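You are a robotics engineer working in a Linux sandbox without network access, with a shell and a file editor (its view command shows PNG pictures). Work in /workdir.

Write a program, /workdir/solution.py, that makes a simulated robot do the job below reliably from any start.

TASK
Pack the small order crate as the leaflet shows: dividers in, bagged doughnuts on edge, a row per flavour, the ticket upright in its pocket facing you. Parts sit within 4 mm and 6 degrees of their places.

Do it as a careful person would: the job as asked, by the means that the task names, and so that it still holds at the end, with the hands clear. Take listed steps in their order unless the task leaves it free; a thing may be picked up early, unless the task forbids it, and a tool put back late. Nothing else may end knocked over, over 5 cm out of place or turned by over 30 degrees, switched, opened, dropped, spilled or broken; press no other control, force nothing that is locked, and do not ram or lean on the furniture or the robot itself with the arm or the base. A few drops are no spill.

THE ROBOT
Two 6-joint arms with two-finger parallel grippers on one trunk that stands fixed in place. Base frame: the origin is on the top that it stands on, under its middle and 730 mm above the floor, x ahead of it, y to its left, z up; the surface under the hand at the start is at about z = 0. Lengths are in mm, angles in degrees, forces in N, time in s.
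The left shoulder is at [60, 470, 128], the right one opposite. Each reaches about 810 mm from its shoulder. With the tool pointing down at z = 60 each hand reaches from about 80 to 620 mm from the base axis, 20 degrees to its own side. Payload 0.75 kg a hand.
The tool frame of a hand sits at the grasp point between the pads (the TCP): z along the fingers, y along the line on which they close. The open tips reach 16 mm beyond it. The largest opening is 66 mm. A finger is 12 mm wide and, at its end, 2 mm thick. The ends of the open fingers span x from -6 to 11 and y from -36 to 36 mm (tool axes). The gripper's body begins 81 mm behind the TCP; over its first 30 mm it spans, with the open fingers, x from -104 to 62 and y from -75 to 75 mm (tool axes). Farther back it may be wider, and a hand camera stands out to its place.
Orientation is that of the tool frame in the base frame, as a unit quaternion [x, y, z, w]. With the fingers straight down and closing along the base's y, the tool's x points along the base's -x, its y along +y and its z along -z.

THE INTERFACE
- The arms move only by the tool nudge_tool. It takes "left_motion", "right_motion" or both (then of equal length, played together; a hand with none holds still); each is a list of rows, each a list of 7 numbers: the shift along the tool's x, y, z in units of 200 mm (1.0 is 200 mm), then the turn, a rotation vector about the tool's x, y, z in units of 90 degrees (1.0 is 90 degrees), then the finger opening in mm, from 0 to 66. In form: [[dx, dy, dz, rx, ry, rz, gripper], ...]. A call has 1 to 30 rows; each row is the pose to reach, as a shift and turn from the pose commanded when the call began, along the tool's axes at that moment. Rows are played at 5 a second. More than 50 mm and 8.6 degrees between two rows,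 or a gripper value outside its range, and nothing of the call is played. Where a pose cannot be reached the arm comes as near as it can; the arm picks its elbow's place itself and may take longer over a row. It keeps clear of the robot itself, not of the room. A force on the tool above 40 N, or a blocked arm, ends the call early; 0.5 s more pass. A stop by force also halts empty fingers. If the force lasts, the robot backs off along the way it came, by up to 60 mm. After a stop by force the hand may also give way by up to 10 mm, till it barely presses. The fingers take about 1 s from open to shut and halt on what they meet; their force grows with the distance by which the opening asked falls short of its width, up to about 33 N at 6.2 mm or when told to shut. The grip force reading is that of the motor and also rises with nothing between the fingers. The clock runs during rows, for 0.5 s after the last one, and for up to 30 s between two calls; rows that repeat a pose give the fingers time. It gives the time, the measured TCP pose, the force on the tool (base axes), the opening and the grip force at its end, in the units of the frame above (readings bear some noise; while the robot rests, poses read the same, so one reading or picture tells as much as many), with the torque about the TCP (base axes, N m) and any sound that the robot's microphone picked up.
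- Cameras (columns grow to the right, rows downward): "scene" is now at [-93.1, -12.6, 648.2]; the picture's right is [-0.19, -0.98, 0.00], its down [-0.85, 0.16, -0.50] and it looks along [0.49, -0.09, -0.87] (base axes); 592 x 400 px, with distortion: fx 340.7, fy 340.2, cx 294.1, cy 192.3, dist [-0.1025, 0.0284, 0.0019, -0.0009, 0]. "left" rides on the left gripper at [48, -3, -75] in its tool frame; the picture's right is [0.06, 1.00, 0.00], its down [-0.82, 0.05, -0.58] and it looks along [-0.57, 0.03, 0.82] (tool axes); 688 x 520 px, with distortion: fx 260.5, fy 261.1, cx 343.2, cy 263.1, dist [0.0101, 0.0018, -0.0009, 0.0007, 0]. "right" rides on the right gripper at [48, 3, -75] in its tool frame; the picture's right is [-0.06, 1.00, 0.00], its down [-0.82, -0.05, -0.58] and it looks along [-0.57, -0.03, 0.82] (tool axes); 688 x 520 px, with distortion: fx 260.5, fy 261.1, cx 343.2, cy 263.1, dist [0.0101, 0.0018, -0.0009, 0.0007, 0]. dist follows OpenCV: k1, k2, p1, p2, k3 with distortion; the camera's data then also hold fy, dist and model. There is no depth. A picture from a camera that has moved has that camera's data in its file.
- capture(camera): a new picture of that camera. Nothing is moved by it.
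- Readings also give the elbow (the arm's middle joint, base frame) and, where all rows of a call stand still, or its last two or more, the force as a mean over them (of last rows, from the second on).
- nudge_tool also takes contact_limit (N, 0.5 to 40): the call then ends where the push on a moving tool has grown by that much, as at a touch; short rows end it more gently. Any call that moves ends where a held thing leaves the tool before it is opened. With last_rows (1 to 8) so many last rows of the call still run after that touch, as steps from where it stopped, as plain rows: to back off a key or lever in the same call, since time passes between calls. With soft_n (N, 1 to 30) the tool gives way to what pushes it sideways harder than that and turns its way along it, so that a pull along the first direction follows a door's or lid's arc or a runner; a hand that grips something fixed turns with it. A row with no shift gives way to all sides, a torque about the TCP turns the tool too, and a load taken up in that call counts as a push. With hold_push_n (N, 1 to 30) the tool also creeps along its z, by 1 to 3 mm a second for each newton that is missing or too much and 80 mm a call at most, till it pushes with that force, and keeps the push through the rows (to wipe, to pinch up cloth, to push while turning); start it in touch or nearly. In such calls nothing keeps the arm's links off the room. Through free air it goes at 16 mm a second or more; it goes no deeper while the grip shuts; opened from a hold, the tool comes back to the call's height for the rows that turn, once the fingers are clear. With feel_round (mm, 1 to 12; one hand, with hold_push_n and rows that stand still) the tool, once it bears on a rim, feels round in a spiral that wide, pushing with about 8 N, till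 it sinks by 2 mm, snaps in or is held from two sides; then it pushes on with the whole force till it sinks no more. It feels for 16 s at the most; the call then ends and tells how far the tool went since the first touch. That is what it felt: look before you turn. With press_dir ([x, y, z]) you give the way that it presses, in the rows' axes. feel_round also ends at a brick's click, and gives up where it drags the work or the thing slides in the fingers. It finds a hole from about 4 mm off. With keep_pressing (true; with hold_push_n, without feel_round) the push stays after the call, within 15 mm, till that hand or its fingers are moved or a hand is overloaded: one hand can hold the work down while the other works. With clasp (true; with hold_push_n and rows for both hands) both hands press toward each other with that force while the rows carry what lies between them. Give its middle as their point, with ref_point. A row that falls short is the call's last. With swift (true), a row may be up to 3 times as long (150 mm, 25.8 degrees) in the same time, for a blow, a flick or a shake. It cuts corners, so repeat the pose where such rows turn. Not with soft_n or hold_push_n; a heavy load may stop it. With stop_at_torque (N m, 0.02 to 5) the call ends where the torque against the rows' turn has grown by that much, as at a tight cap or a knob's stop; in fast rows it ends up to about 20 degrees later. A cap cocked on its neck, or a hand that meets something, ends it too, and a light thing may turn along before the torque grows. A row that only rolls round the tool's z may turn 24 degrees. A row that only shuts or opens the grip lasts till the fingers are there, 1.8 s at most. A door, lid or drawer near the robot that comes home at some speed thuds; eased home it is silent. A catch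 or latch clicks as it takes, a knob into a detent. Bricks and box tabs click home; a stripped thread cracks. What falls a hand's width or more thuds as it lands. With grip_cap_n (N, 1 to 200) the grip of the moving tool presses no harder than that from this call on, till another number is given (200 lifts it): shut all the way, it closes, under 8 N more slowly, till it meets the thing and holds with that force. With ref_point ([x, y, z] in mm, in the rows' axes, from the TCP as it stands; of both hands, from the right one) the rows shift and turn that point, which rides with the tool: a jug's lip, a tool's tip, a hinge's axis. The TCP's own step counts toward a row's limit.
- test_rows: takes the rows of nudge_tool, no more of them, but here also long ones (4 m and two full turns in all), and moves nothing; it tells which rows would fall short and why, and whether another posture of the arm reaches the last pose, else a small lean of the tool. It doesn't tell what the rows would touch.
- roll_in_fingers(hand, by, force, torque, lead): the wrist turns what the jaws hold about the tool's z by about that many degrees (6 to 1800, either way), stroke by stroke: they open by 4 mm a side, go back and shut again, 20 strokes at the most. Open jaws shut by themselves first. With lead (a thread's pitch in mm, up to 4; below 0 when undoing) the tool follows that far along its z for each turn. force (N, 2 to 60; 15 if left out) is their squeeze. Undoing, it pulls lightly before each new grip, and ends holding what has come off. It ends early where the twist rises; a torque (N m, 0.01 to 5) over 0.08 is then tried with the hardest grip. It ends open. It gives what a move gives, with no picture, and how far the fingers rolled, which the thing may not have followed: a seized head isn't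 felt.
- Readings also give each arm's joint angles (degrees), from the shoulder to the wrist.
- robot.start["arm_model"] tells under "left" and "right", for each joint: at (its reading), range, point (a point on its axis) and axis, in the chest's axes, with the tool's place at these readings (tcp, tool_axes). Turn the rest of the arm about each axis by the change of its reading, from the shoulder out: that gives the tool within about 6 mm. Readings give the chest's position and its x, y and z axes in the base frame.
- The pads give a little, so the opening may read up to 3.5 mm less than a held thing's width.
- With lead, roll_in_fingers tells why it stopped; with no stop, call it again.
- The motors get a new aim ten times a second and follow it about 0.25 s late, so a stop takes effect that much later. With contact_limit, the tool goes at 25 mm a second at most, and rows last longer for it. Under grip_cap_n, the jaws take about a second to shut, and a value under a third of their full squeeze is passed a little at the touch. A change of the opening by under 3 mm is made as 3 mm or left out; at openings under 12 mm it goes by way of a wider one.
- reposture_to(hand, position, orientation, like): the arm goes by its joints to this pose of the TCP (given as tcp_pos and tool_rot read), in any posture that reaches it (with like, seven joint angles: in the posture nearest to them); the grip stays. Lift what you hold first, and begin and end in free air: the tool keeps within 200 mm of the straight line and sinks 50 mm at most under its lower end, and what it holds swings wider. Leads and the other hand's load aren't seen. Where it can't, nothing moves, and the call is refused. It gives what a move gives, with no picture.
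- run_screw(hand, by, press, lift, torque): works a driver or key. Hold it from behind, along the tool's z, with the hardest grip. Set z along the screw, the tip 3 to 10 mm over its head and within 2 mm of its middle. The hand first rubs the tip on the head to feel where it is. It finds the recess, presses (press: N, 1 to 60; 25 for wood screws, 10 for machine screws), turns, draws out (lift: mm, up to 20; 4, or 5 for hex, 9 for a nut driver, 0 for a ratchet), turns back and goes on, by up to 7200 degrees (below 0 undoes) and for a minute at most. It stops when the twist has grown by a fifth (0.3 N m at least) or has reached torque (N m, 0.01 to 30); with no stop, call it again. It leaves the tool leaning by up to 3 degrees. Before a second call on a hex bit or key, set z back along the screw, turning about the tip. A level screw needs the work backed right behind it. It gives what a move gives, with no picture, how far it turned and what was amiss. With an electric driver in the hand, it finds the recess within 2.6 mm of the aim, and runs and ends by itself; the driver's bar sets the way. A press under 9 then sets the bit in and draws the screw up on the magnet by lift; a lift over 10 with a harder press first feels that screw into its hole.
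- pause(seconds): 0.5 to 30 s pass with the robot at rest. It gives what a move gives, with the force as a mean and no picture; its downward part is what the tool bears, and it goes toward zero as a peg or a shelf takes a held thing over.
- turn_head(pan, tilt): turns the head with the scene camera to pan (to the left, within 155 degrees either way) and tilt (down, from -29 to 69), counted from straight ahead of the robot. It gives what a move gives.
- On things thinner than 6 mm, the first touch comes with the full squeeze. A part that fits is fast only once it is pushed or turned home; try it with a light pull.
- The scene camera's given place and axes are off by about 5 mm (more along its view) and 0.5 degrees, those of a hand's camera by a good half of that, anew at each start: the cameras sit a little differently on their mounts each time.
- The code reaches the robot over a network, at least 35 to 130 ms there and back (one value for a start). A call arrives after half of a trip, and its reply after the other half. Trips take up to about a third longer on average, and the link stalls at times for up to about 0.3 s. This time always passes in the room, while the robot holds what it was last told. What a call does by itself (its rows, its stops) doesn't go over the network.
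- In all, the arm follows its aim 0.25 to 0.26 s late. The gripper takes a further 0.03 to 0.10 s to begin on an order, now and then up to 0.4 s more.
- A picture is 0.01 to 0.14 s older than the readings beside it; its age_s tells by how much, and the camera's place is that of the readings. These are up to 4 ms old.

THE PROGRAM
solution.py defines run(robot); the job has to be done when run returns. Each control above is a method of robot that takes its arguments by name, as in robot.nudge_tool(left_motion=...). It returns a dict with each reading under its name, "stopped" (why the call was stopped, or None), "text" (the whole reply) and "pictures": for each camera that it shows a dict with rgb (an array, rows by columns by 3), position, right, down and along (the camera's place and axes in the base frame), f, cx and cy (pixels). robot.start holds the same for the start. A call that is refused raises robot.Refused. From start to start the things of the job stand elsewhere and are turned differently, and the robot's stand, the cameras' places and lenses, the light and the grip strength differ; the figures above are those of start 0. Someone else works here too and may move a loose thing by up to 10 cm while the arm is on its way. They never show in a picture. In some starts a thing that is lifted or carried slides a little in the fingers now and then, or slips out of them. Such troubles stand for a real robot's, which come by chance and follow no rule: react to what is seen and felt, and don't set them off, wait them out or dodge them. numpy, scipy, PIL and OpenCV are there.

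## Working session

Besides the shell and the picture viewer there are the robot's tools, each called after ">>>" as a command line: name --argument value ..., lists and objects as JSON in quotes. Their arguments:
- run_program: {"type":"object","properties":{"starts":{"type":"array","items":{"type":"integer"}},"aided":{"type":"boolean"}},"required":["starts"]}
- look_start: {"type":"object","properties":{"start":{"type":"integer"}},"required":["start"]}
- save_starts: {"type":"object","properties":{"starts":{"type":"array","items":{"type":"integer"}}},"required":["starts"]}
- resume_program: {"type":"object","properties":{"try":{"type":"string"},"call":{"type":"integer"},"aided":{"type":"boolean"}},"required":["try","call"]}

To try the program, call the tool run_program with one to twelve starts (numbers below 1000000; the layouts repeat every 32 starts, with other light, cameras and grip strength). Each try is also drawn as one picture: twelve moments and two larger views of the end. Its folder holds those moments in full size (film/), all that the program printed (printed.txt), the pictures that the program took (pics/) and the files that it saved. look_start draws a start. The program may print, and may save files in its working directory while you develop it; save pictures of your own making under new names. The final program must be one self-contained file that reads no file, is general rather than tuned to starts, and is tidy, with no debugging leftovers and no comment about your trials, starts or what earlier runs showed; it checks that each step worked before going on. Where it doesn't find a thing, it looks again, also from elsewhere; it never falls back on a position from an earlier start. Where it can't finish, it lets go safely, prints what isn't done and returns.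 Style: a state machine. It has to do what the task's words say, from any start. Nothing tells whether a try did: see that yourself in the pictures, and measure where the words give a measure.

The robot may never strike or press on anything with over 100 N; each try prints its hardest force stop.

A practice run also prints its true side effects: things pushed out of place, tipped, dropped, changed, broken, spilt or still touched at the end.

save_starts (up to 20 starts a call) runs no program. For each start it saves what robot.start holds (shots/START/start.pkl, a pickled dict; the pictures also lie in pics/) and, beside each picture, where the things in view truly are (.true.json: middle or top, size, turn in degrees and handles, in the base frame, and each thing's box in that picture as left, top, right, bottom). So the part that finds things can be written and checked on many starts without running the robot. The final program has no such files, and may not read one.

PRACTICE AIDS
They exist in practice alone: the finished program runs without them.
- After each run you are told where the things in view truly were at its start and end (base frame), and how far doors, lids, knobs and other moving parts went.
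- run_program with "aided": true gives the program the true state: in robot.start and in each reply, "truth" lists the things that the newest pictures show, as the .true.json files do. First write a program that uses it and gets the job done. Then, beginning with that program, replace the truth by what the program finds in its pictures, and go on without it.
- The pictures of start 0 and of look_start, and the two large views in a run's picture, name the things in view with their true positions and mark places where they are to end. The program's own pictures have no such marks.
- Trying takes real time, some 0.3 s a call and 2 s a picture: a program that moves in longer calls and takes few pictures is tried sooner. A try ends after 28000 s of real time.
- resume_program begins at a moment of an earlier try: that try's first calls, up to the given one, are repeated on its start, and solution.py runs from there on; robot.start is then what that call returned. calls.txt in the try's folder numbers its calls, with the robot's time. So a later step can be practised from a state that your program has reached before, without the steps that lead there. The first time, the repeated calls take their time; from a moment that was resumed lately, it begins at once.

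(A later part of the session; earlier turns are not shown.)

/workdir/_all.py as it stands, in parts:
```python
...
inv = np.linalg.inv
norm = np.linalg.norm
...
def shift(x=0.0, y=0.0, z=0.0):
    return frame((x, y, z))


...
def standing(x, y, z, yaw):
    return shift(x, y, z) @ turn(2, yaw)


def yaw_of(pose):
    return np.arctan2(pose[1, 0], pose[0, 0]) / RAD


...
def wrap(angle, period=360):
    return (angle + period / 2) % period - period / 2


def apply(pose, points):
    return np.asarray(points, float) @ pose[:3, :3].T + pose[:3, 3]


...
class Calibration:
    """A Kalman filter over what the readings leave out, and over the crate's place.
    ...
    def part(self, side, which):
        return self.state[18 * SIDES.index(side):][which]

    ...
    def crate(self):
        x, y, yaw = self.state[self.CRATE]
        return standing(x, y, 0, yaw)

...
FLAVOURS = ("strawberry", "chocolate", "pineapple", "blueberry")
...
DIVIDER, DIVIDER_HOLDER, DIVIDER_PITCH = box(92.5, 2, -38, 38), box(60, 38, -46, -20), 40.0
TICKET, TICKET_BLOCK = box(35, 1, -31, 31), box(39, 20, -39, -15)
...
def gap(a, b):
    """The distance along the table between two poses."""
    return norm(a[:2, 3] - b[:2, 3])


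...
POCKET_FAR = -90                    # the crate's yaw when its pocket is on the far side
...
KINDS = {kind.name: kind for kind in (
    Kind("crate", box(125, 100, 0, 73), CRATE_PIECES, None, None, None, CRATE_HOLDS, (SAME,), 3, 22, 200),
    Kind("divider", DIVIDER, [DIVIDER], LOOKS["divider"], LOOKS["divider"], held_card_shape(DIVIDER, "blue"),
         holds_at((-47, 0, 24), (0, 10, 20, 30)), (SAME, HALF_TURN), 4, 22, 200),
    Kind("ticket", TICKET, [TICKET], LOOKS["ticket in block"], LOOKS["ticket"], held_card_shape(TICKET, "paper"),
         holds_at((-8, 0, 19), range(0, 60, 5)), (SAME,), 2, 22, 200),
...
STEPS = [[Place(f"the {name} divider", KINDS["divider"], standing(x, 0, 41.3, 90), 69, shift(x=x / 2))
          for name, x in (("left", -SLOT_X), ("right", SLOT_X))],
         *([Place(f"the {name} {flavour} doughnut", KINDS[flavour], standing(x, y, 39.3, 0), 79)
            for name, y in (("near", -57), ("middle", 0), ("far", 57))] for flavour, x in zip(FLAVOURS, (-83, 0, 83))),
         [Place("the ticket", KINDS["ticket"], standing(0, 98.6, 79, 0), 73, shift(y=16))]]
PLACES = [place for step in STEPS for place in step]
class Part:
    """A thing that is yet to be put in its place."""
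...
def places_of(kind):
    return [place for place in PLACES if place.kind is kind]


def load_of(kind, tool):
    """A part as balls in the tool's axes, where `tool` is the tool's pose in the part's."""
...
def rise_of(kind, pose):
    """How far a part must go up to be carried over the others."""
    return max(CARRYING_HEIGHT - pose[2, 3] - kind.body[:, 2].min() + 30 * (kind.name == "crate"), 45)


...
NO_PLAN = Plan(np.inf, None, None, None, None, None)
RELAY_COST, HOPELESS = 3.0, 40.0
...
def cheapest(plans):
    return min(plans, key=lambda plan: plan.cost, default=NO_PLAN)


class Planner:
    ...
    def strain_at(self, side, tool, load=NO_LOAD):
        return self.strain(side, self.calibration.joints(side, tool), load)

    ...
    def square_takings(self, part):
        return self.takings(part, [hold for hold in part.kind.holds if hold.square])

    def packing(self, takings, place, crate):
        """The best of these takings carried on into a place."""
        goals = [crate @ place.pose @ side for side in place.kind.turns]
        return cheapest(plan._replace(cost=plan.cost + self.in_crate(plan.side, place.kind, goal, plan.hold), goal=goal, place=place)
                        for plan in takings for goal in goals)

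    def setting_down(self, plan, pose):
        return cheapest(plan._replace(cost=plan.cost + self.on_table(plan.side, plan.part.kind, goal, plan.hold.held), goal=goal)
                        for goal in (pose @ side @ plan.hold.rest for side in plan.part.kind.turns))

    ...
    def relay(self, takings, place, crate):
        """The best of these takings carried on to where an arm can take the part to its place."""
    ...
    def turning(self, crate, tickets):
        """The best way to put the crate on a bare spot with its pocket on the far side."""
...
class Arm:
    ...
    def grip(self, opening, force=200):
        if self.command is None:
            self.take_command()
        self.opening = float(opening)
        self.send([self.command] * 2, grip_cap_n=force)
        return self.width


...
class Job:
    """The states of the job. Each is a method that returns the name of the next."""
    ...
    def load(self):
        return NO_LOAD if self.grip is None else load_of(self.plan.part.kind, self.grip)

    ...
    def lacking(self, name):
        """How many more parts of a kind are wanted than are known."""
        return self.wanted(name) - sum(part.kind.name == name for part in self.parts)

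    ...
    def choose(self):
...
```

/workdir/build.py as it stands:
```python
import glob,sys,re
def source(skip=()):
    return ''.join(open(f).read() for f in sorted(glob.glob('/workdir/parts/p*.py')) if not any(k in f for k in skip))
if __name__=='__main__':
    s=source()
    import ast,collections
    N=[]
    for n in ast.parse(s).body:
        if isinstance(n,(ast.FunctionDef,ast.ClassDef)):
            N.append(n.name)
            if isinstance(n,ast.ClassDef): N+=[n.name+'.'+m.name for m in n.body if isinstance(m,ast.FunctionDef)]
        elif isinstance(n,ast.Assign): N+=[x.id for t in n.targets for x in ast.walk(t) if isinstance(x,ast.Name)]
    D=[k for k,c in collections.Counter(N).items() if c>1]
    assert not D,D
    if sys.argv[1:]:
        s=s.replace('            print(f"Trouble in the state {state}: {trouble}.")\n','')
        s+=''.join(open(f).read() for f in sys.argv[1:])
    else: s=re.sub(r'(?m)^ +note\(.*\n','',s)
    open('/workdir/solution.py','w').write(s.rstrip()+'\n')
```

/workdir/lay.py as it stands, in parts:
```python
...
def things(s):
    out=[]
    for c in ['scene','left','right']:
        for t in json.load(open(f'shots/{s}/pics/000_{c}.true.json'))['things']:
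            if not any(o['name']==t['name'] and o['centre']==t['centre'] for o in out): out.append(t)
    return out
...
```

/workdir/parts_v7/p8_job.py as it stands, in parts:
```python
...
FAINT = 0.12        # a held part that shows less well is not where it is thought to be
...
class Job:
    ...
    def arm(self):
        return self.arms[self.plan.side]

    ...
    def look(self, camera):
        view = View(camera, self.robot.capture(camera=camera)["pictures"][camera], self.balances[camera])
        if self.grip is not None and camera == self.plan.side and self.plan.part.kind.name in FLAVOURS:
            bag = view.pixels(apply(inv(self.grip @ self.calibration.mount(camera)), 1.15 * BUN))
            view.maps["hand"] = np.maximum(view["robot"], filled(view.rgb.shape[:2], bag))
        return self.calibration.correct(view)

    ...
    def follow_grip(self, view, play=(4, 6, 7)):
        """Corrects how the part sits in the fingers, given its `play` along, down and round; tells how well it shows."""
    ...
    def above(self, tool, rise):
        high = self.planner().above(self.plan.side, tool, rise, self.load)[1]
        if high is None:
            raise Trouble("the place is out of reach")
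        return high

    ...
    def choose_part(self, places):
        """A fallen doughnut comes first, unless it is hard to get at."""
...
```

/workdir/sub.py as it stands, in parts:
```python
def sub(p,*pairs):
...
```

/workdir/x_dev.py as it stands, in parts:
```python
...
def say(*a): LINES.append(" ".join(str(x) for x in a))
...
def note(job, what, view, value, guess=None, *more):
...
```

```bash
cd /workdir && python - <<'E'
from sub import sub
sub('p6',
('''    def taking(self, side, part, hold):
''','''    def distrust(self, side, tool):
        return sum(cost for other, failed, cost in self.failures if other == side and (abs(tool - failed) < (0.14, 0.14, 0.14, 15)).all())

    def taking(self, side, part, hold):
'''),
('''        cost = hold.cost + sum(added for other, failed, added in self.failures
                               if other == side and (abs(tool - failed) < (0.14, 0.14, 0.14, 15)).all())
''','''        cost = hold.cost
'''),
('''        tool = pose @ grip
        cost = 0
        for height in (0, 50):
            cost = max(cost, self.strain_at(side, shift(z=height) @ tool))
            if cost > HOPELESS:
                return np.inf
        return cost + self.above(side, tool, rise_of(kind, pose), load_of(kind, grip))[0]
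''','''        tool = pose @ grip
        cost = 0
        for height in (0, 50):
            cost = max(cost, self.strain_at(side, shift(z=height) @ tool))
            if cost > HOPELESS:
                return np.inf
        return cost + self.distrust(side, tool) + self.above(side, tool, rise_of(kind, pose), load_of(kind, grip))[0]
'''),
('''    `failures` lists the arm, the tool's pose and the added cost of each hold that has failed.''',
'''    `failures` lists the arm, the tool's pose and the added cost for each taking up or putting down that has failed.'''),
('standing(0, 98.6, 79, 0)','standing(0, 99.3, 79, 0)'),
('''    def turning(self, crate, tickets):
        """The best way to put the crate on a bare spot with its pocket on the far side."""''',
'''    def turning(self, crate, parts):
        """The best way to put the crate, with its pocket on the far side, on a bare spot to which the cards can be carried."""'''),
('''        takings, plans = self.square_takings(crate), []
        ticket_ways = [way for ticket in tickets for way in self.square_takings(ticket)]
        for spot in sorted(spots, key=spots.get)[:45:3]:
            pose = standing(*spot)
            plan = cheapest(self.setting_down(way, pose) for way in takings)
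            onward = min(self.packing(ticket_ways, PLACES[-1], pose).cost, 10)
            plans.append(plan._replace(cost=plan.cost + onward + spots[spot]))
        return cheapest(plans)
''','''        takings, plans = self.square_takings(crate), {}
        cards = {place: [way for part in parts if part.kind is place.kind for way in self.square_takings(part)] for place in STEPS[0] + STEPS[-1]}
        for spot in sorted(spots, key=spots.get):
            if len(plans) < 25 and all(norm(np.subtract(spot, other)) > 25 for other in plans):
                plan = cheapest(self.setting_down(way, standing(*spot)) for way in takings)
                onward = sum(min(self.packing(ways, place, standing(*spot)).cost, 25) for place, ways in cards.items() if ways)
                plans[spot] = plan._replace(cost=plan.cost + onward + spots[spot])
        return cheapest(plans.values())
'''))
sub('p8',
('''        elif not self.packed and abs(wrap(yaw_of(self.crate.pose) - POCKET_FAR)) > 15:
            tickets = [part for part in self.parts if part.kind.name == "ticket"]
            plan = self.planner(self.crate).turning(self.crate, tickets)
        else:
            plan = self.choose_part(places)
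''','''        else:
            plan = self.choose_part(places)
            if not self.packed and (plan.cost > HOPELESS or abs(wrap(yaw_of(self.crate.pose) - POCKET_FAR)) > 15):
                plan = self.planner(self.crate).turning(self.crate, self.parts)
'''),
('''        """Packs what is in the hand if it can; else it goes on to its stop, or back to where it stood."""
        planner, held = self.planner(), self.plan._replace(cost=0, hold=self.plan.hold._replace(tool=self.grip))
''','''        """Packs what is in the hand if it can; else a doughnut goes to a stop, and a card back to where it stood."""
        planner, held = self.planner(), self.plan._replace(cost=0, hold=self.plan.hold._replace(tool=self.grip, held=self.grip))
'''),
('''            self.plan = self.plan._replace(goal=held.part.pose, place=None)
        return "set_down"
''','''            self.plan = self.plan._replace(goal=held.part.pose, place=None)
        if held.part.kind.name in FLAVOURS:
            stop = planner.relay([held], places_of(held.part.kind)[0], self.crate.pose)
            self.plan = self.plan._replace(goal=stop.goal if stop.cost < HOPELESS else self.plan.goal)
        return "set_down"
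'''),
('''        return "choose" if self.grip is None else "set_down"
''','''        return "choose"
'''),
('''        shows = self.follow_grip(self.look(self.plan.side)) > FAINT
        feet = apply(place.pose @ inv(self.seat) @ self.arm.tool @ inv(self.grip), kind.body[kind.body[:, 2] < 0])
        note(self, "feet", None, feet[::2, 2] - place.mouth)
        return shows and feet[:, 2].max() < place.mouth - depth
''','''        shows = self.follow_grip(self.look(self.plan.side)) > FAINT
        feet = apply(place.pose @ inv(self.seat) @ self.arm.tool @ inv(self.grip), kind.body[kind.body[:, 2] < 0])[:, 2]
        note(self, "feet", None, feet[::2] - place.mouth)
        return shows and feet.max() < place.mouth - depth and (kind.name != "ticket" or np.ptp(feet) < 7)
'''),
('abs(miss[0]) < 1.5','abs(miss[0]) < 1.1'),
('''            if self.grip is None and arm.opening == 0:
                arm.grip(part.kind.opening)
''','''            if self.grip is None and arm.opening == 0:
                arm.grip(part.kind.opening)
            self.calibrated &= part is not self.crate or self.grip is not None    # it may have come down any way round
'''),
('''                self.grip, traces = None, [arm.tool, part.pose]
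''','''                self.grip, traces = None, [arm.tool, part.pose]
            elif not place:
                self.failures.append((arm.side, self.plan.goal @ self.grip, 4))
'''))
E
grep -n "distrust_hold" parts/p8_job.py | head -3; sed -n '/def recover/,/def give_up/p' parts/p8_job.py
```

```text
94:    def distrust_hold(self, cost):
451:            self.distrust_hold(4)
479:            self.distrust_hold(HOPELESS)
    def recover(self):
        """Frees the working hand from whatever it is among. A card that is lost over its place may have dropped into it."""
        if self.plan.side:
            arm, part, place = self.arm, self.plan.part, self.plan.place
            arm.rest()
            arm.pause(6)    # a light grip is slow to shut on nothing
            traces = [part.pose]
            if self.grip is None:
                self.distrust_hold(4)
            elif not self.holding():
                if place and part.kind.name in CARD_PLAY and gap(arm.tool @ inv(self.grip), self.crate.pose @ place.pose) < 10:
                    return "release"
                self.grip, traces = None, [arm.tool, part.pose]
            elif not place:
                self.failures.append((arm.side, self.plan.goal @ self.grip, 4))
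            if self.grip is None and part in self.parts and part.kind.name in FLAVOURS:
                self.lose_track(*traces)
            if self.grip is None and arm.opening == 0:
                arm.grip(part.kind.opening)
            self.calibrated &= part is not self.crate or self.grip is not None    # it may have come down any way round
            if arm.tool[2, 3] < 150:
                self.withdraw(max(170 - arm.tool[2, 3], 40))
            if self.grip is None:
                self.plan = NO_PLAN
        return "survey" if self.troubles <= PATIENCE else "give_up"

    def give_up(self):
```

```bash
cd /workdir && export OMP_NUM_THREADS=1 OPENBLAS_NUM_THREADS=1 && cat /tmp/bash_jobs.1000/1aa3a3c42735/stdout | tail -8; cat > t_plan3.py <<'E'
from t_rep import *
from multiprocessing import Pool
def desc(p):
    if p.side is None: return 'NONE'
    T=p.hold.tool;lean=np.degrees(np.arctan2(T[2,0],-T[2,2]))*-1
    return '%s%s%s'%(p.side[0],'' if p.hold.state=='grasp' else p.hold.state,'' if p.place else '>')+('(%.0f)'%p.cost if p.cost>3.5 else '')
def job_of(f):
    C,trays,holders,crate,parts,state=pickle.load(open(f,'rb'))
    j=Job.__new__(Job);j.calibration=Calibration({});j.calibration.state=state
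    j.clutter,j.trays=C,trays;j.holders={k:({'divider':DIVIDER_HOLDER,'ticket':TICKET_BLOCK}[k],v) for k,v in holders.items()}
    j.crate=Part(KINDS['crate'],crate);j.parts=[Part(KINDS[n],p) for n,p in parts]
    j.suspects,j.cleared,j.traces,j.packed,j.askew,j.failures=[],[],[],[],set(),[];j.plan,j.grip,j.disturbed=NO_PLAN,None,False;j.plans=j.troubles=j.misses=0
    return j
def one(f):
    j=job_of(f);s=int(f.split('start')[1][:-4]);o='%2d %s'%(s%32,f[7:10]);t0=time.process_time()
    if len(j.parts)<14: o+=' [%s]'%dict((n,j.lacking(n)) for n in KINDS if j.lacking(n)>0)
    for _ in range(int(os.environ.get('N',25))):
        try: st=j.choose()
        except Trouble as e: o+=' !!'+str(e);break
        if st!='approach': break
        p=j.plan;o+=' '+desc(p)
        if p.part is j.crate: o+='C%d,%d,%d'%(*p.goal[:2,3],yaw_of(p.goal))
        if p.place: j.parts.remove(p.part);j.packed.append(p.place)
        else: p.part.pose=p.goal
    return o
if __name__=='__main__':
    F=sorted(glob.glob('worlds/*.pkl'),key=lambda f:int(f.split('start')[1][:-4])%32)
    if sys.argv[1:]: F=[f for f in F if str(int(f.split('start')[1][:-4])%32) in sys.argv[1:]]
    with Pool(2) as p:
        for o in p.imap(one,F): print(o,flush=True)
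E
timeout 570 python t_plan3.py
```

```text
[(0, 2), (1, 1), (2, 2), (3, 2), (4, 1), (5, 3), (6, 2), (7, 2), (8, 3), (9, 1), (10, 1), (11, 3), (12, 2), (13, 1), (14, 1), (15, 2), (16, 1), (17, 1), (18, 2), (19, 1), (20, 3), (21, 2), (22, 2), (23, 2), (24, 2), (25, 3), (26, 2), (27, 2), (28, 2), (29, 2), (30, 3), (31, 1)]
034_start19 AssertionError(('scene', {'camera': 'left'}))
59
 0 044 r>C360,-70,-90 r r r l l l r l r r l> r l
 0 049 r>C360,-80,-90 r r r l l l r l r r l> r l
 1 051 l>C270,-20,-90 r r l r l l r l r l r l
 2 048 r r l l l r l l r r l l
 2 051 r r l l l r l l r r l> r l
 3 044 r>C260,-170,-90 r r r l l r l r> r r r r l
 3 049 r>(4)C270,-150,-90 r r r l l r l r> r r r r l
 4 051 r>(10)C300,-140,-97 r r r r l r r r r r l> r l
 5 044 r>C300,-70,-90 r r l l r r l l r r l l
 5 049 r>C300,-60,-90 r r l l r r l l r r l l
 5 036 r>C300,-70,-90 r r l l r r l l r r l l
 6 047 r r r l l r l l r r l> r l
 6 051 r r r l l r r l r r l> r l
 7 047 r r l l r r l r r r l> r l
 7 051 r r l l r> r r l l r r l> r l
 8 050 r r r l r r l r r r l l
 8 049 r r r l r r l r r r l l
 8 048 r r r l r r l r r r l l
 9 044 r>C210,-120,-90 r r r l l r r r r r l> r l
10 051 l>C290,-20,-90 r r l l r l l r r l r> r l
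11 050 r r l r l r l l r r l l
11 049 r r r r l r l l r r l l
11 048 r r r l l r l l r r l l
12 049 r r l l r l r l(4) r r l l
12 043 r r l l r l r l r r l l
13 051 r r l r l r r l r r l> r l
14 044 r>C250,0,-90 r r l l r l l r r r l l
15 049 r r r r l r l l r r l l
15 038 r r r r l r l l r r l l
16 033 r r l l r l l r r r l l
17 046 l>C220,-40,-90 r r l l l r l l> l r l r> r l
18 046 r>(4)C290,-190,-90 r r r r r r r l> r r r r r
18 049 r>C280,-190,-90 r r r r r r r l> r r r r r
20 049 r>(4)C190,-60,-90 r r l l r l l r r r l l
20 047 r>(4)C190,-70,-90 r r l l r r l l r r l l
20 044 r>(5)C180,-70,-90 r r l r l r l l r r l l
21 051 l>C250,-10,-90 r r l l r l r l r r l l
21 043 l>C250,-10,-90 r r l l r l r l r r l l
22 047 r r r l l r r l r r l> r l
22 051 r r l r l r r l r r l> r l
23 049 r>(9)C250,-250,-90 r r r r r r r r r r r> r r
23 043 r>(9)C250,-250,-90 r r r r r r r r r r r r
24 051 r>C210,-10,-90 r r l l r r l l r r l l
24 034 r>(4)C220,-30,-90 r r l l r l l r r r l l
25 050 r r l l r r l l r r l l
25 048 r r l l r r l l r r l l
25 049 r r l l r r l l r r l l
26 034 r r r l l r l l r r l> r l(5)
26 044 r r r l l r l l r r l> r l(11)
27 034 r>C220,-70,-90 r r r l l l r l r r r l
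27 051 r>C220,-70,-90 r r l r l l r l r r r l
28 043 r r r r r r l> r l> r r r r> r r
28 051 r r r r r r l> r l> r r r r> r r
29 039 r r l r l> l r r l r r l l
29 049 r r l r l> l r r l r r l l
30 039 r r r l l r l l r r r l
30 050 r r r l l r l l r r r l
30 044 r r r l l r l l r r r l
31 034 r>C290,-70,-90 r r l r l r l l r r r l
```

```bash
cd /workdir && sed -n 50,109p parts/p2_kinematics.py; python - <<'E'
from lay import things
for t in things(4):
    if 'tray' in t['name'] or 'crate' in t['name']: print(t['name'],t['centre'],t['size'],t['yaw'])
E
cat > x_crate.py <<'E'
# ---- fault injection: the crate is put on a tray's rim or let go in the air; the run ends after the dividers
RND = np.random.default_rng(int(time.time() * 1000) % 100000)
_set_down, _check = Job.set_down, Job.check
def set_down(job):
    if job.plan.part is job.crate and not getattr(job, "done_once", False):
        job.done_once = True
        goal = job.plan.goal
        tray = min(job.trays, key=lambda t: gap(t, goal))
        side = np.sign(tray[1, 3] - goal[1, 3]); over = RND.uniform(6, 25)
        goal = shift(x=(tray[0, 3] - goal[0, 3]) * 0.3, y=tray[1, 3] - side * (86 + 125 - over) - goal[1, 3]) @ goal
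        job.plan = job.plan._replace(goal=goal); say("INJECT rim", over)
        r = _set_down(job)
        say("true crate", [(t["centre"], t["tilt"], t["yaw"]) for t in job.robot.truth if "order crate" in t["name"]])
        return r
    return _set_down(job)
def check(job):
    r = _check(job)
    return "report" if len(job.packed) == 2 else r
Job.set_down, Job.check = set_down, check
E
python build.py x_dev.py x_crate.py
```

```text
    FOOT, ZEROS, MOUNT = slice(0, 6), slice(6, 12), slice(12, 18)
    HEAD, CRATE = slice(36, 42), slice(42, 45)
    UNMODELLED = spread(0.6, 0.6, 0.6, 0.13, 0.13, 0.13)

    def __init__(self, mounts):
        self.mounts = mounts
        self.state = np.zeros(45)
        self.doubt = spread(*self.ARM, *self.ARM, 3.5, 3.5, 7, 0.55, 0.55, 0.5, 1, 1, 1)

    def part(self, side, which):
        return self.state[18 * SIDES.index(side):][which]

    def tool(self, side, joints):
        return moved(self.part(side, self.FOOT)) @ tool_at(side, joints + self.part(side, self.ZEROS))

    def joints(self, side, tool):
        return joints_at(side, inv(moved(self.part(side, self.FOOT))) @ tool) - self.part(side, self.ZEROS)

    def mount(self, side):
        return self.mounts[side] @ moved(self.part(side, self.MOUNT))

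    def camera(self, view):
        if view.camera == "scene":
            return view.stated @ moved(self.state[self.HEAD])
        joints = joints_at(view.camera, view.stated @ inv(self.mounts[view.camera]))
        return self.tool(view.camera, joints) @ self.mount(view.camera)

    def correct(self, view):
        view.pose, view.doubt, _ = self.expect(lambda: self.camera(view), self.UNMODELLED)
        return view

    def crate(self):
        x, y, yaw = self.state[self.CRATE]
        return standing(x, y, 0, yaw)

    def set_crate(self, pose, sigma, sigma_yaw):
        self.state[self.CRATE] = *pose[:2, 3], yaw_of(pose)
        self.doubt[self.CRATE, :] = self.doubt[:, self.CRATE] = 0
        self.loosen_crate(sigma, sigma_yaw)

    def loosen_crate(self, sigma, sigma_yaw):
        self.doubt[self.CRATE, self.CRATE] += spread(sigma, sigma, sigma_yaw)

    def expect(self, model, noise):
        """The pose that `model` gives for the present state, its doubt, and its slopes over the state."""
        pose, slopes = model(), np.zeros((6, len(self.state)))
        for k in range(len(self.state)):
            self.state[k] += 0.01
            slopes[:, k] = between(pose, model()) / 0.01
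            self.state[k] -= 0.01
        return pose, slopes @ self.doubt @ slopes.T + noise, slopes

    def learn(self, expected, seen):
        """Takes in a fit that began from what `expect` gave."""
        pose, doubt, slopes = expected
        gain = self.doubt @ slopes.T @ inv(doubt)
        self.state += gain @ between(pose, seen.pose)
        self.doubt -= gain @ (doubt - seen.doubt) @ gain.T


small order crate [369.0, -141.0, 37.0] [250.0, 200.0, 73.0] 174.0
crate divider [243.0, -545.0, 46.0] [4.0, 185.0, 76.0] -64.0
crate divider [260.0, -581.0, 46.0] [4.0, 185.0, 76.0] -64.0
```

>>> run_program --starts '[4,5,14]' --aided true

```text
start 4: the program ran to its end; ended at 740 s after 301 calls; force stops 0; side effects: none; picture: runs/052_start4/film.png
truly, at the start (base frame, mm): small order crate middle [369.0, -141.0, 37.0], turned 174.0 degrees; sealed strawberry doughnut middle [108.0, -65.0, 36.0], turned 22.0 degrees; sealed strawberry doughnut middle [499.0, 102.0, 36.0], turned -117.0 degrees; sealed strawberry doughnut middle [354.0, -331.0, 40.0], turned -79.0 degrees; sealed chocolate doughnut middle [156.0, 40.0, 36.0], turned 176.0 degrees; sealed chocolate doughnut middle [160.0, -174.0, 36.0], turned 63.0 degrees; sealed chocolate doughnut middle [133.0, -313.0, 36.0], turned 98.0 degrees; sealed pineapple doughnut middle [358.0, 265.0, 36.0], turned 71.0 degrees; sealed pineapple doughnut middle [298.0, -342.0, 40.0], turned -79.0 degrees; sealed pineapple doughnut middle [370.0, -414.0, 40.0], turned -79.0 degrees; crate divider middle [243.0, -545.0, 46.0], turned -64.0 degrees; crate divider middle [260.0, -581.0, 46.0], turned -64.0 degrees; order ticket middle [275.0, 260.0, 39.0], turned -98.0 degrees; pump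 barrel middle [448.0, 480.0, 38.0], turned -90.0 degrees; piston middle [448.0, 400.0, 62.0], turned -90.0 degrees; sealed blueberry doughnut middle [426.0, -403.0, 40.0], turned -79.0 degrees
truly, at the end (base frame, mm): small order crate middle [314.0, -112.0, 73.0], turned -89.0 degrees; sealed strawberry doughnut middle [108.0, -65.0, 36.0], turned 22.0 degrees; sealed strawberry doughnut middle [499.0, 102.0, 36.0], turned -117.0 degrees; sealed strawberry doughnut middle [354.0, -331.0, 40.0], turned -79.0 degrees; sealed chocolate doughnut middle [156.0, 40.0, 36.0], turned 176.0 degrees; sealed chocolate doughnut middle [160.0, -174.0, 36.0], turned 63.0 degrees; sealed chocolate doughnut middle [133.0, -313.0, 36.0], turned 98.0 degrees; sealed pineapple doughnut middle [358.0, 265.0, 36.0], turned 71.0 degrees; sealed pineapple doughnut middle [298.0, -342.0, 40.0], turned -79.0 degrees; sealed pineapple doughnut middle [370.0, -414.0, 40.0], turned -79.0 degrees; crate divider middle [243.0, -545.0, 46.0], turned -64.0 degrees; crate divider middle [260.0, -581.0, 46.0], turned -64.0 degrees; order ticket middle [275.0, 260.0, 39.0], turned -98.0 degrees; sealed blueberry doughnut middle [332.0, 46.0, 40.0], turned -86.0 degrees; ribbed steel tray middle [328.0, 77.0, 8.0], turned -90.0 degrees; pump barrel middle [448.0, 480.0, 38.0], turned -90.0 degrees
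[53] TROUBLE set_down: the crate is not where it was
[62] TROUBLE survey: the crate is not in sight
[78] TROUBLE calibrate: the right camera does not make out the crate
[134] TROUBLE calibrate: the right camera does not make out the crate
[190] TROUBLE calibrate: the right camera does not make out the crate
[246] TROUBLE calibrate: the right camera does not make out the crate
[301] TROUBLE calibrate: the right camera does not make out the crate
^^^^^^^^^^^^^^^^
SystemError: dev limit

479.1/25 397.4/25 148.3/69 204.3/69 186.0/28 111.7/28 162.8/28 216.9/28 152.2/10 147.6/10 164.1/10 396.1/9
cpu 112

start 5: the program ran to its end; ended at 326 s after 154 calls; force stops 0; side effects: none; picture: runs/052_start5/film.png
truly, at the start (base frame, mm): small order crate middle [337.0, -84.0, 37.0], turned 84.0 degrees; sealed strawberry doughnut middle [390.0, 172.0, 40.0], turned 83.0 degrees; sealed strawberry doughnut middle [83.0, 161.0, 36.0], turned 62.0 degrees; sealed strawberry doughnut middle [85.0, -305.0, 36.0], turned -73.0 degrees; sealed chocolate doughnut middle [271.0, 219.0, 40.0], turned -90.0 degrees; sealed chocolate doughnut middle [480.0, 190.0, 36.0], turned 16.0 degrees; sealed chocolate doughnut middle [349.0, -361.0, 40.0], turned -91.0 degrees; sealed pineapple doughnut middle [293.0, 419.0, 36.0], turned 22.0 degrees; sealed pineapple doughnut middle [350.0, -277.0, 40.0], turned -91.0 degrees; sealed pineapple doughnut middle [121.0, -168.0, 36.0], turned -29.0 degrees; crate divider middle [322.0, -484.0, 46.0], turned -106.0 degrees; crate divider middle [311.0, -523.0, 46.0], turned -106.0 degrees; order ticket middle [398.0, 344.0, 39.0], turned -92.0 degrees; piston middle [448.0, 500.0, 62.0], turned -90.0 degrees; return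 spring middle [378.0, 500.0, 15.0], turned -90.0 degrees; plunger knob middle [316.0, 500.0, 15.0], turned -90.0 degrees
truly, at the end (base frame, mm): small order crate middle [407.0, -82.0, 37.0], turned -90.0 degrees; sealed strawberry doughnut middle [391.0, 172.0, 40.0], turned 84.0 degrees; sealed strawberry doughnut middle [83.0, 161.0, 36.0], turned 62.0 degrees; sealed strawberry doughnut middle [85.0, -305.0, 36.0], turned -73.0 degrees; sealed chocolate doughnut middle [271.0, 219.0, 40.0], turned -90.0 degrees; sealed chocolate doughnut middle [480.0, 190.0, 36.0], turned 16.0 degrees; sealed chocolate doughnut middle [349.0, -361.0, 40.0], turned -91.0 degrees; sealed pineapple doughnut middle [350.0, -277.0, 40.0], turned -91.0 degrees; sealed pineapple doughnut middle [121.0, -168.0, 36.0], turned -29.0 degrees; crate divider middle [403.0, -41.0, 42.0], turned -90.0 degrees; crate divider middle [403.0, -124.0, 42.0], turned 90.0 degrees; order ticket middle [398.0, 344.0, 39.0], turned -92.0 degrees; leaflet middle [620.0, -70.0, 133.0], turned -88.0 degrees; ribbed steel tray middle [407.0, -320.0, 8.0], turned -91.0 degrees; sealed blueberry doughnut middle [463.0, -363.0, 40.0], turned -91.0 degrees; sealed blueberry doughnut middle [340.0, 163.0, 42.0], turned -75.0 degrees
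[99] TROUBLE align: the crate is not where it was
Not done: the near strawberry doughnut, the middle strawberry doughnut, the far strawberry doughnut, the near chocolate doughnut, the middle chocolate doughnut, the far chocolate doughnut, the near pineapple doughnut, the middle pineapple doughnut, the far pineapple doughnut, the ticket.
1.0/0 1.0/0 176.7/6 171.5/6 184.6/6 279.0/1 282.6/74 272.7/74 112.1/1 124.1/1 157.3/1 440.5/2
cpu 53

start 14: the program ran to its end; ended at 772 s after 314 calls; force stops 0; side effects: none; picture: runs/052_start14/film.png
truly, at the start (base frame, mm): small order crate middle [301.0, -6.0, 37.0], turned 11.0 degrees; sealed strawberry doughnut middle [80.0, 176.0, 36.0], turned 45.0 degrees; sealed strawberry doughnut middle [389.0, 273.0, 40.0], turned 91.0 degrees; sealed strawberry doughnut middle [368.0, -216.0, 40.0], turned -108.0 degrees; sealed chocolate doughnut middle [500.0, 365.0, 36.0], turned -165.0 degrees; sealed chocolate doughnut middle [467.0, 173.0, 36.0], turned -20.0 degrees; sealed chocolate doughnut middle [153.0, -350.0, 36.0], turned 95.0 degrees; sealed pineapple doughnut middle [516.0, 263.0, 36.0], turned 47.0 degrees; sealed pineapple doughnut middle [90.0, -194.0, 36.0], turned 166.0 degrees; sealed pineapple doughnut middle [219.0, -514.0, 36.0], turned -76.0 degrees; crate divider middle [328.0, -402.0, 46.0], turned -90.0 degrees; crate divider middle [328.0, -442.0, 46.0], turned -90.0 degrees; order ticket middle [283.0, 384.0, 39.0], turned -89.0 degrees; piston middle [448.0, 550.0, 62.0], turned -90.0 degrees; return spring middle [378.0, 550.0, 15.0], turned -90.0 degrees; divider holder middle [328.0, -422.0, 13.0], turned -90.0 degrees
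truly, at the end (base frame, mm): small order crate middle [274.0, 38.0, 74.0], turned -87.0 degrees; sealed strawberry doughnut middle [80.0, 176.0, 36.0], turned 45.0 degrees; sealed strawberry doughnut middle [389.0, 273.0, 40.0], turned 91.0 degrees; sealed strawberry doughnut middle [368.0, -216.0, 40.0], turned -108.0 degrees; sealed chocolate doughnut middle [500.0, 365.0, 36.0], turned -165.0 degrees; sealed chocolate doughnut middle [467.0, 173.0, 36.0], turned -20.0 degrees; sealed chocolate doughnut middle [153.0, -350.0, 36.0], turned 95.0 degrees; sealed pineapple doughnut middle [516.0, 263.0, 36.0], turned 47.0 degrees; sealed pineapple doughnut middle [90.0, -194.0, 36.0], turned 166.0 degrees; sealed pineapple doughnut middle [219.0, -514.0, 36.0], turned -76.0 degrees; crate divider middle [328.0, -402.0, 46.0], turned -90.0 degrees; crate divider middle [328.0, -442.0, 46.0], turned -90.0 degrees; order ticket middle [283.0, 384.0, 39.0], turned -89.0 degrees; sealed blueberry doughnut middle [330.0, 190.0, 41.0], turned -89.0 degrees; ribbed steel tray middle [328.0, 227.0, 8.0], turned -90.0 degrees; sealed blueberry doughnut middle [397.0, -313.0, 40.0], turned -108.0 degrees
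[49] TROUBLE set_down: the crate is not where it was
[69] TROUBLE calibrate: the left camera does not make out the crate
[86] TROUBLE calibrate: the left camera does not make out the crate
[143] TROUBLE calibrate: the left camera does not make out the crate
[200] TROUBLE calibrate: the left camera does not make out the crate
[257] TROUBLE calibrate: the left camera does not make out the crate
[314] TROUBLE calibrate: the left camera does not make out the crate
^^^^^^^^^^^^^^^^
SystemError: dev limit

485.0/3 402.2/3 141.8/48 194.2/48 163.2/2 288.7/67 238.5/67 192.3/67 194.1/73 237.4/73 285.6/73 354.1/2
cpu 92
```

```bash
cd /workdir
python build.py x_dev.py
```

```text
(no output)
```

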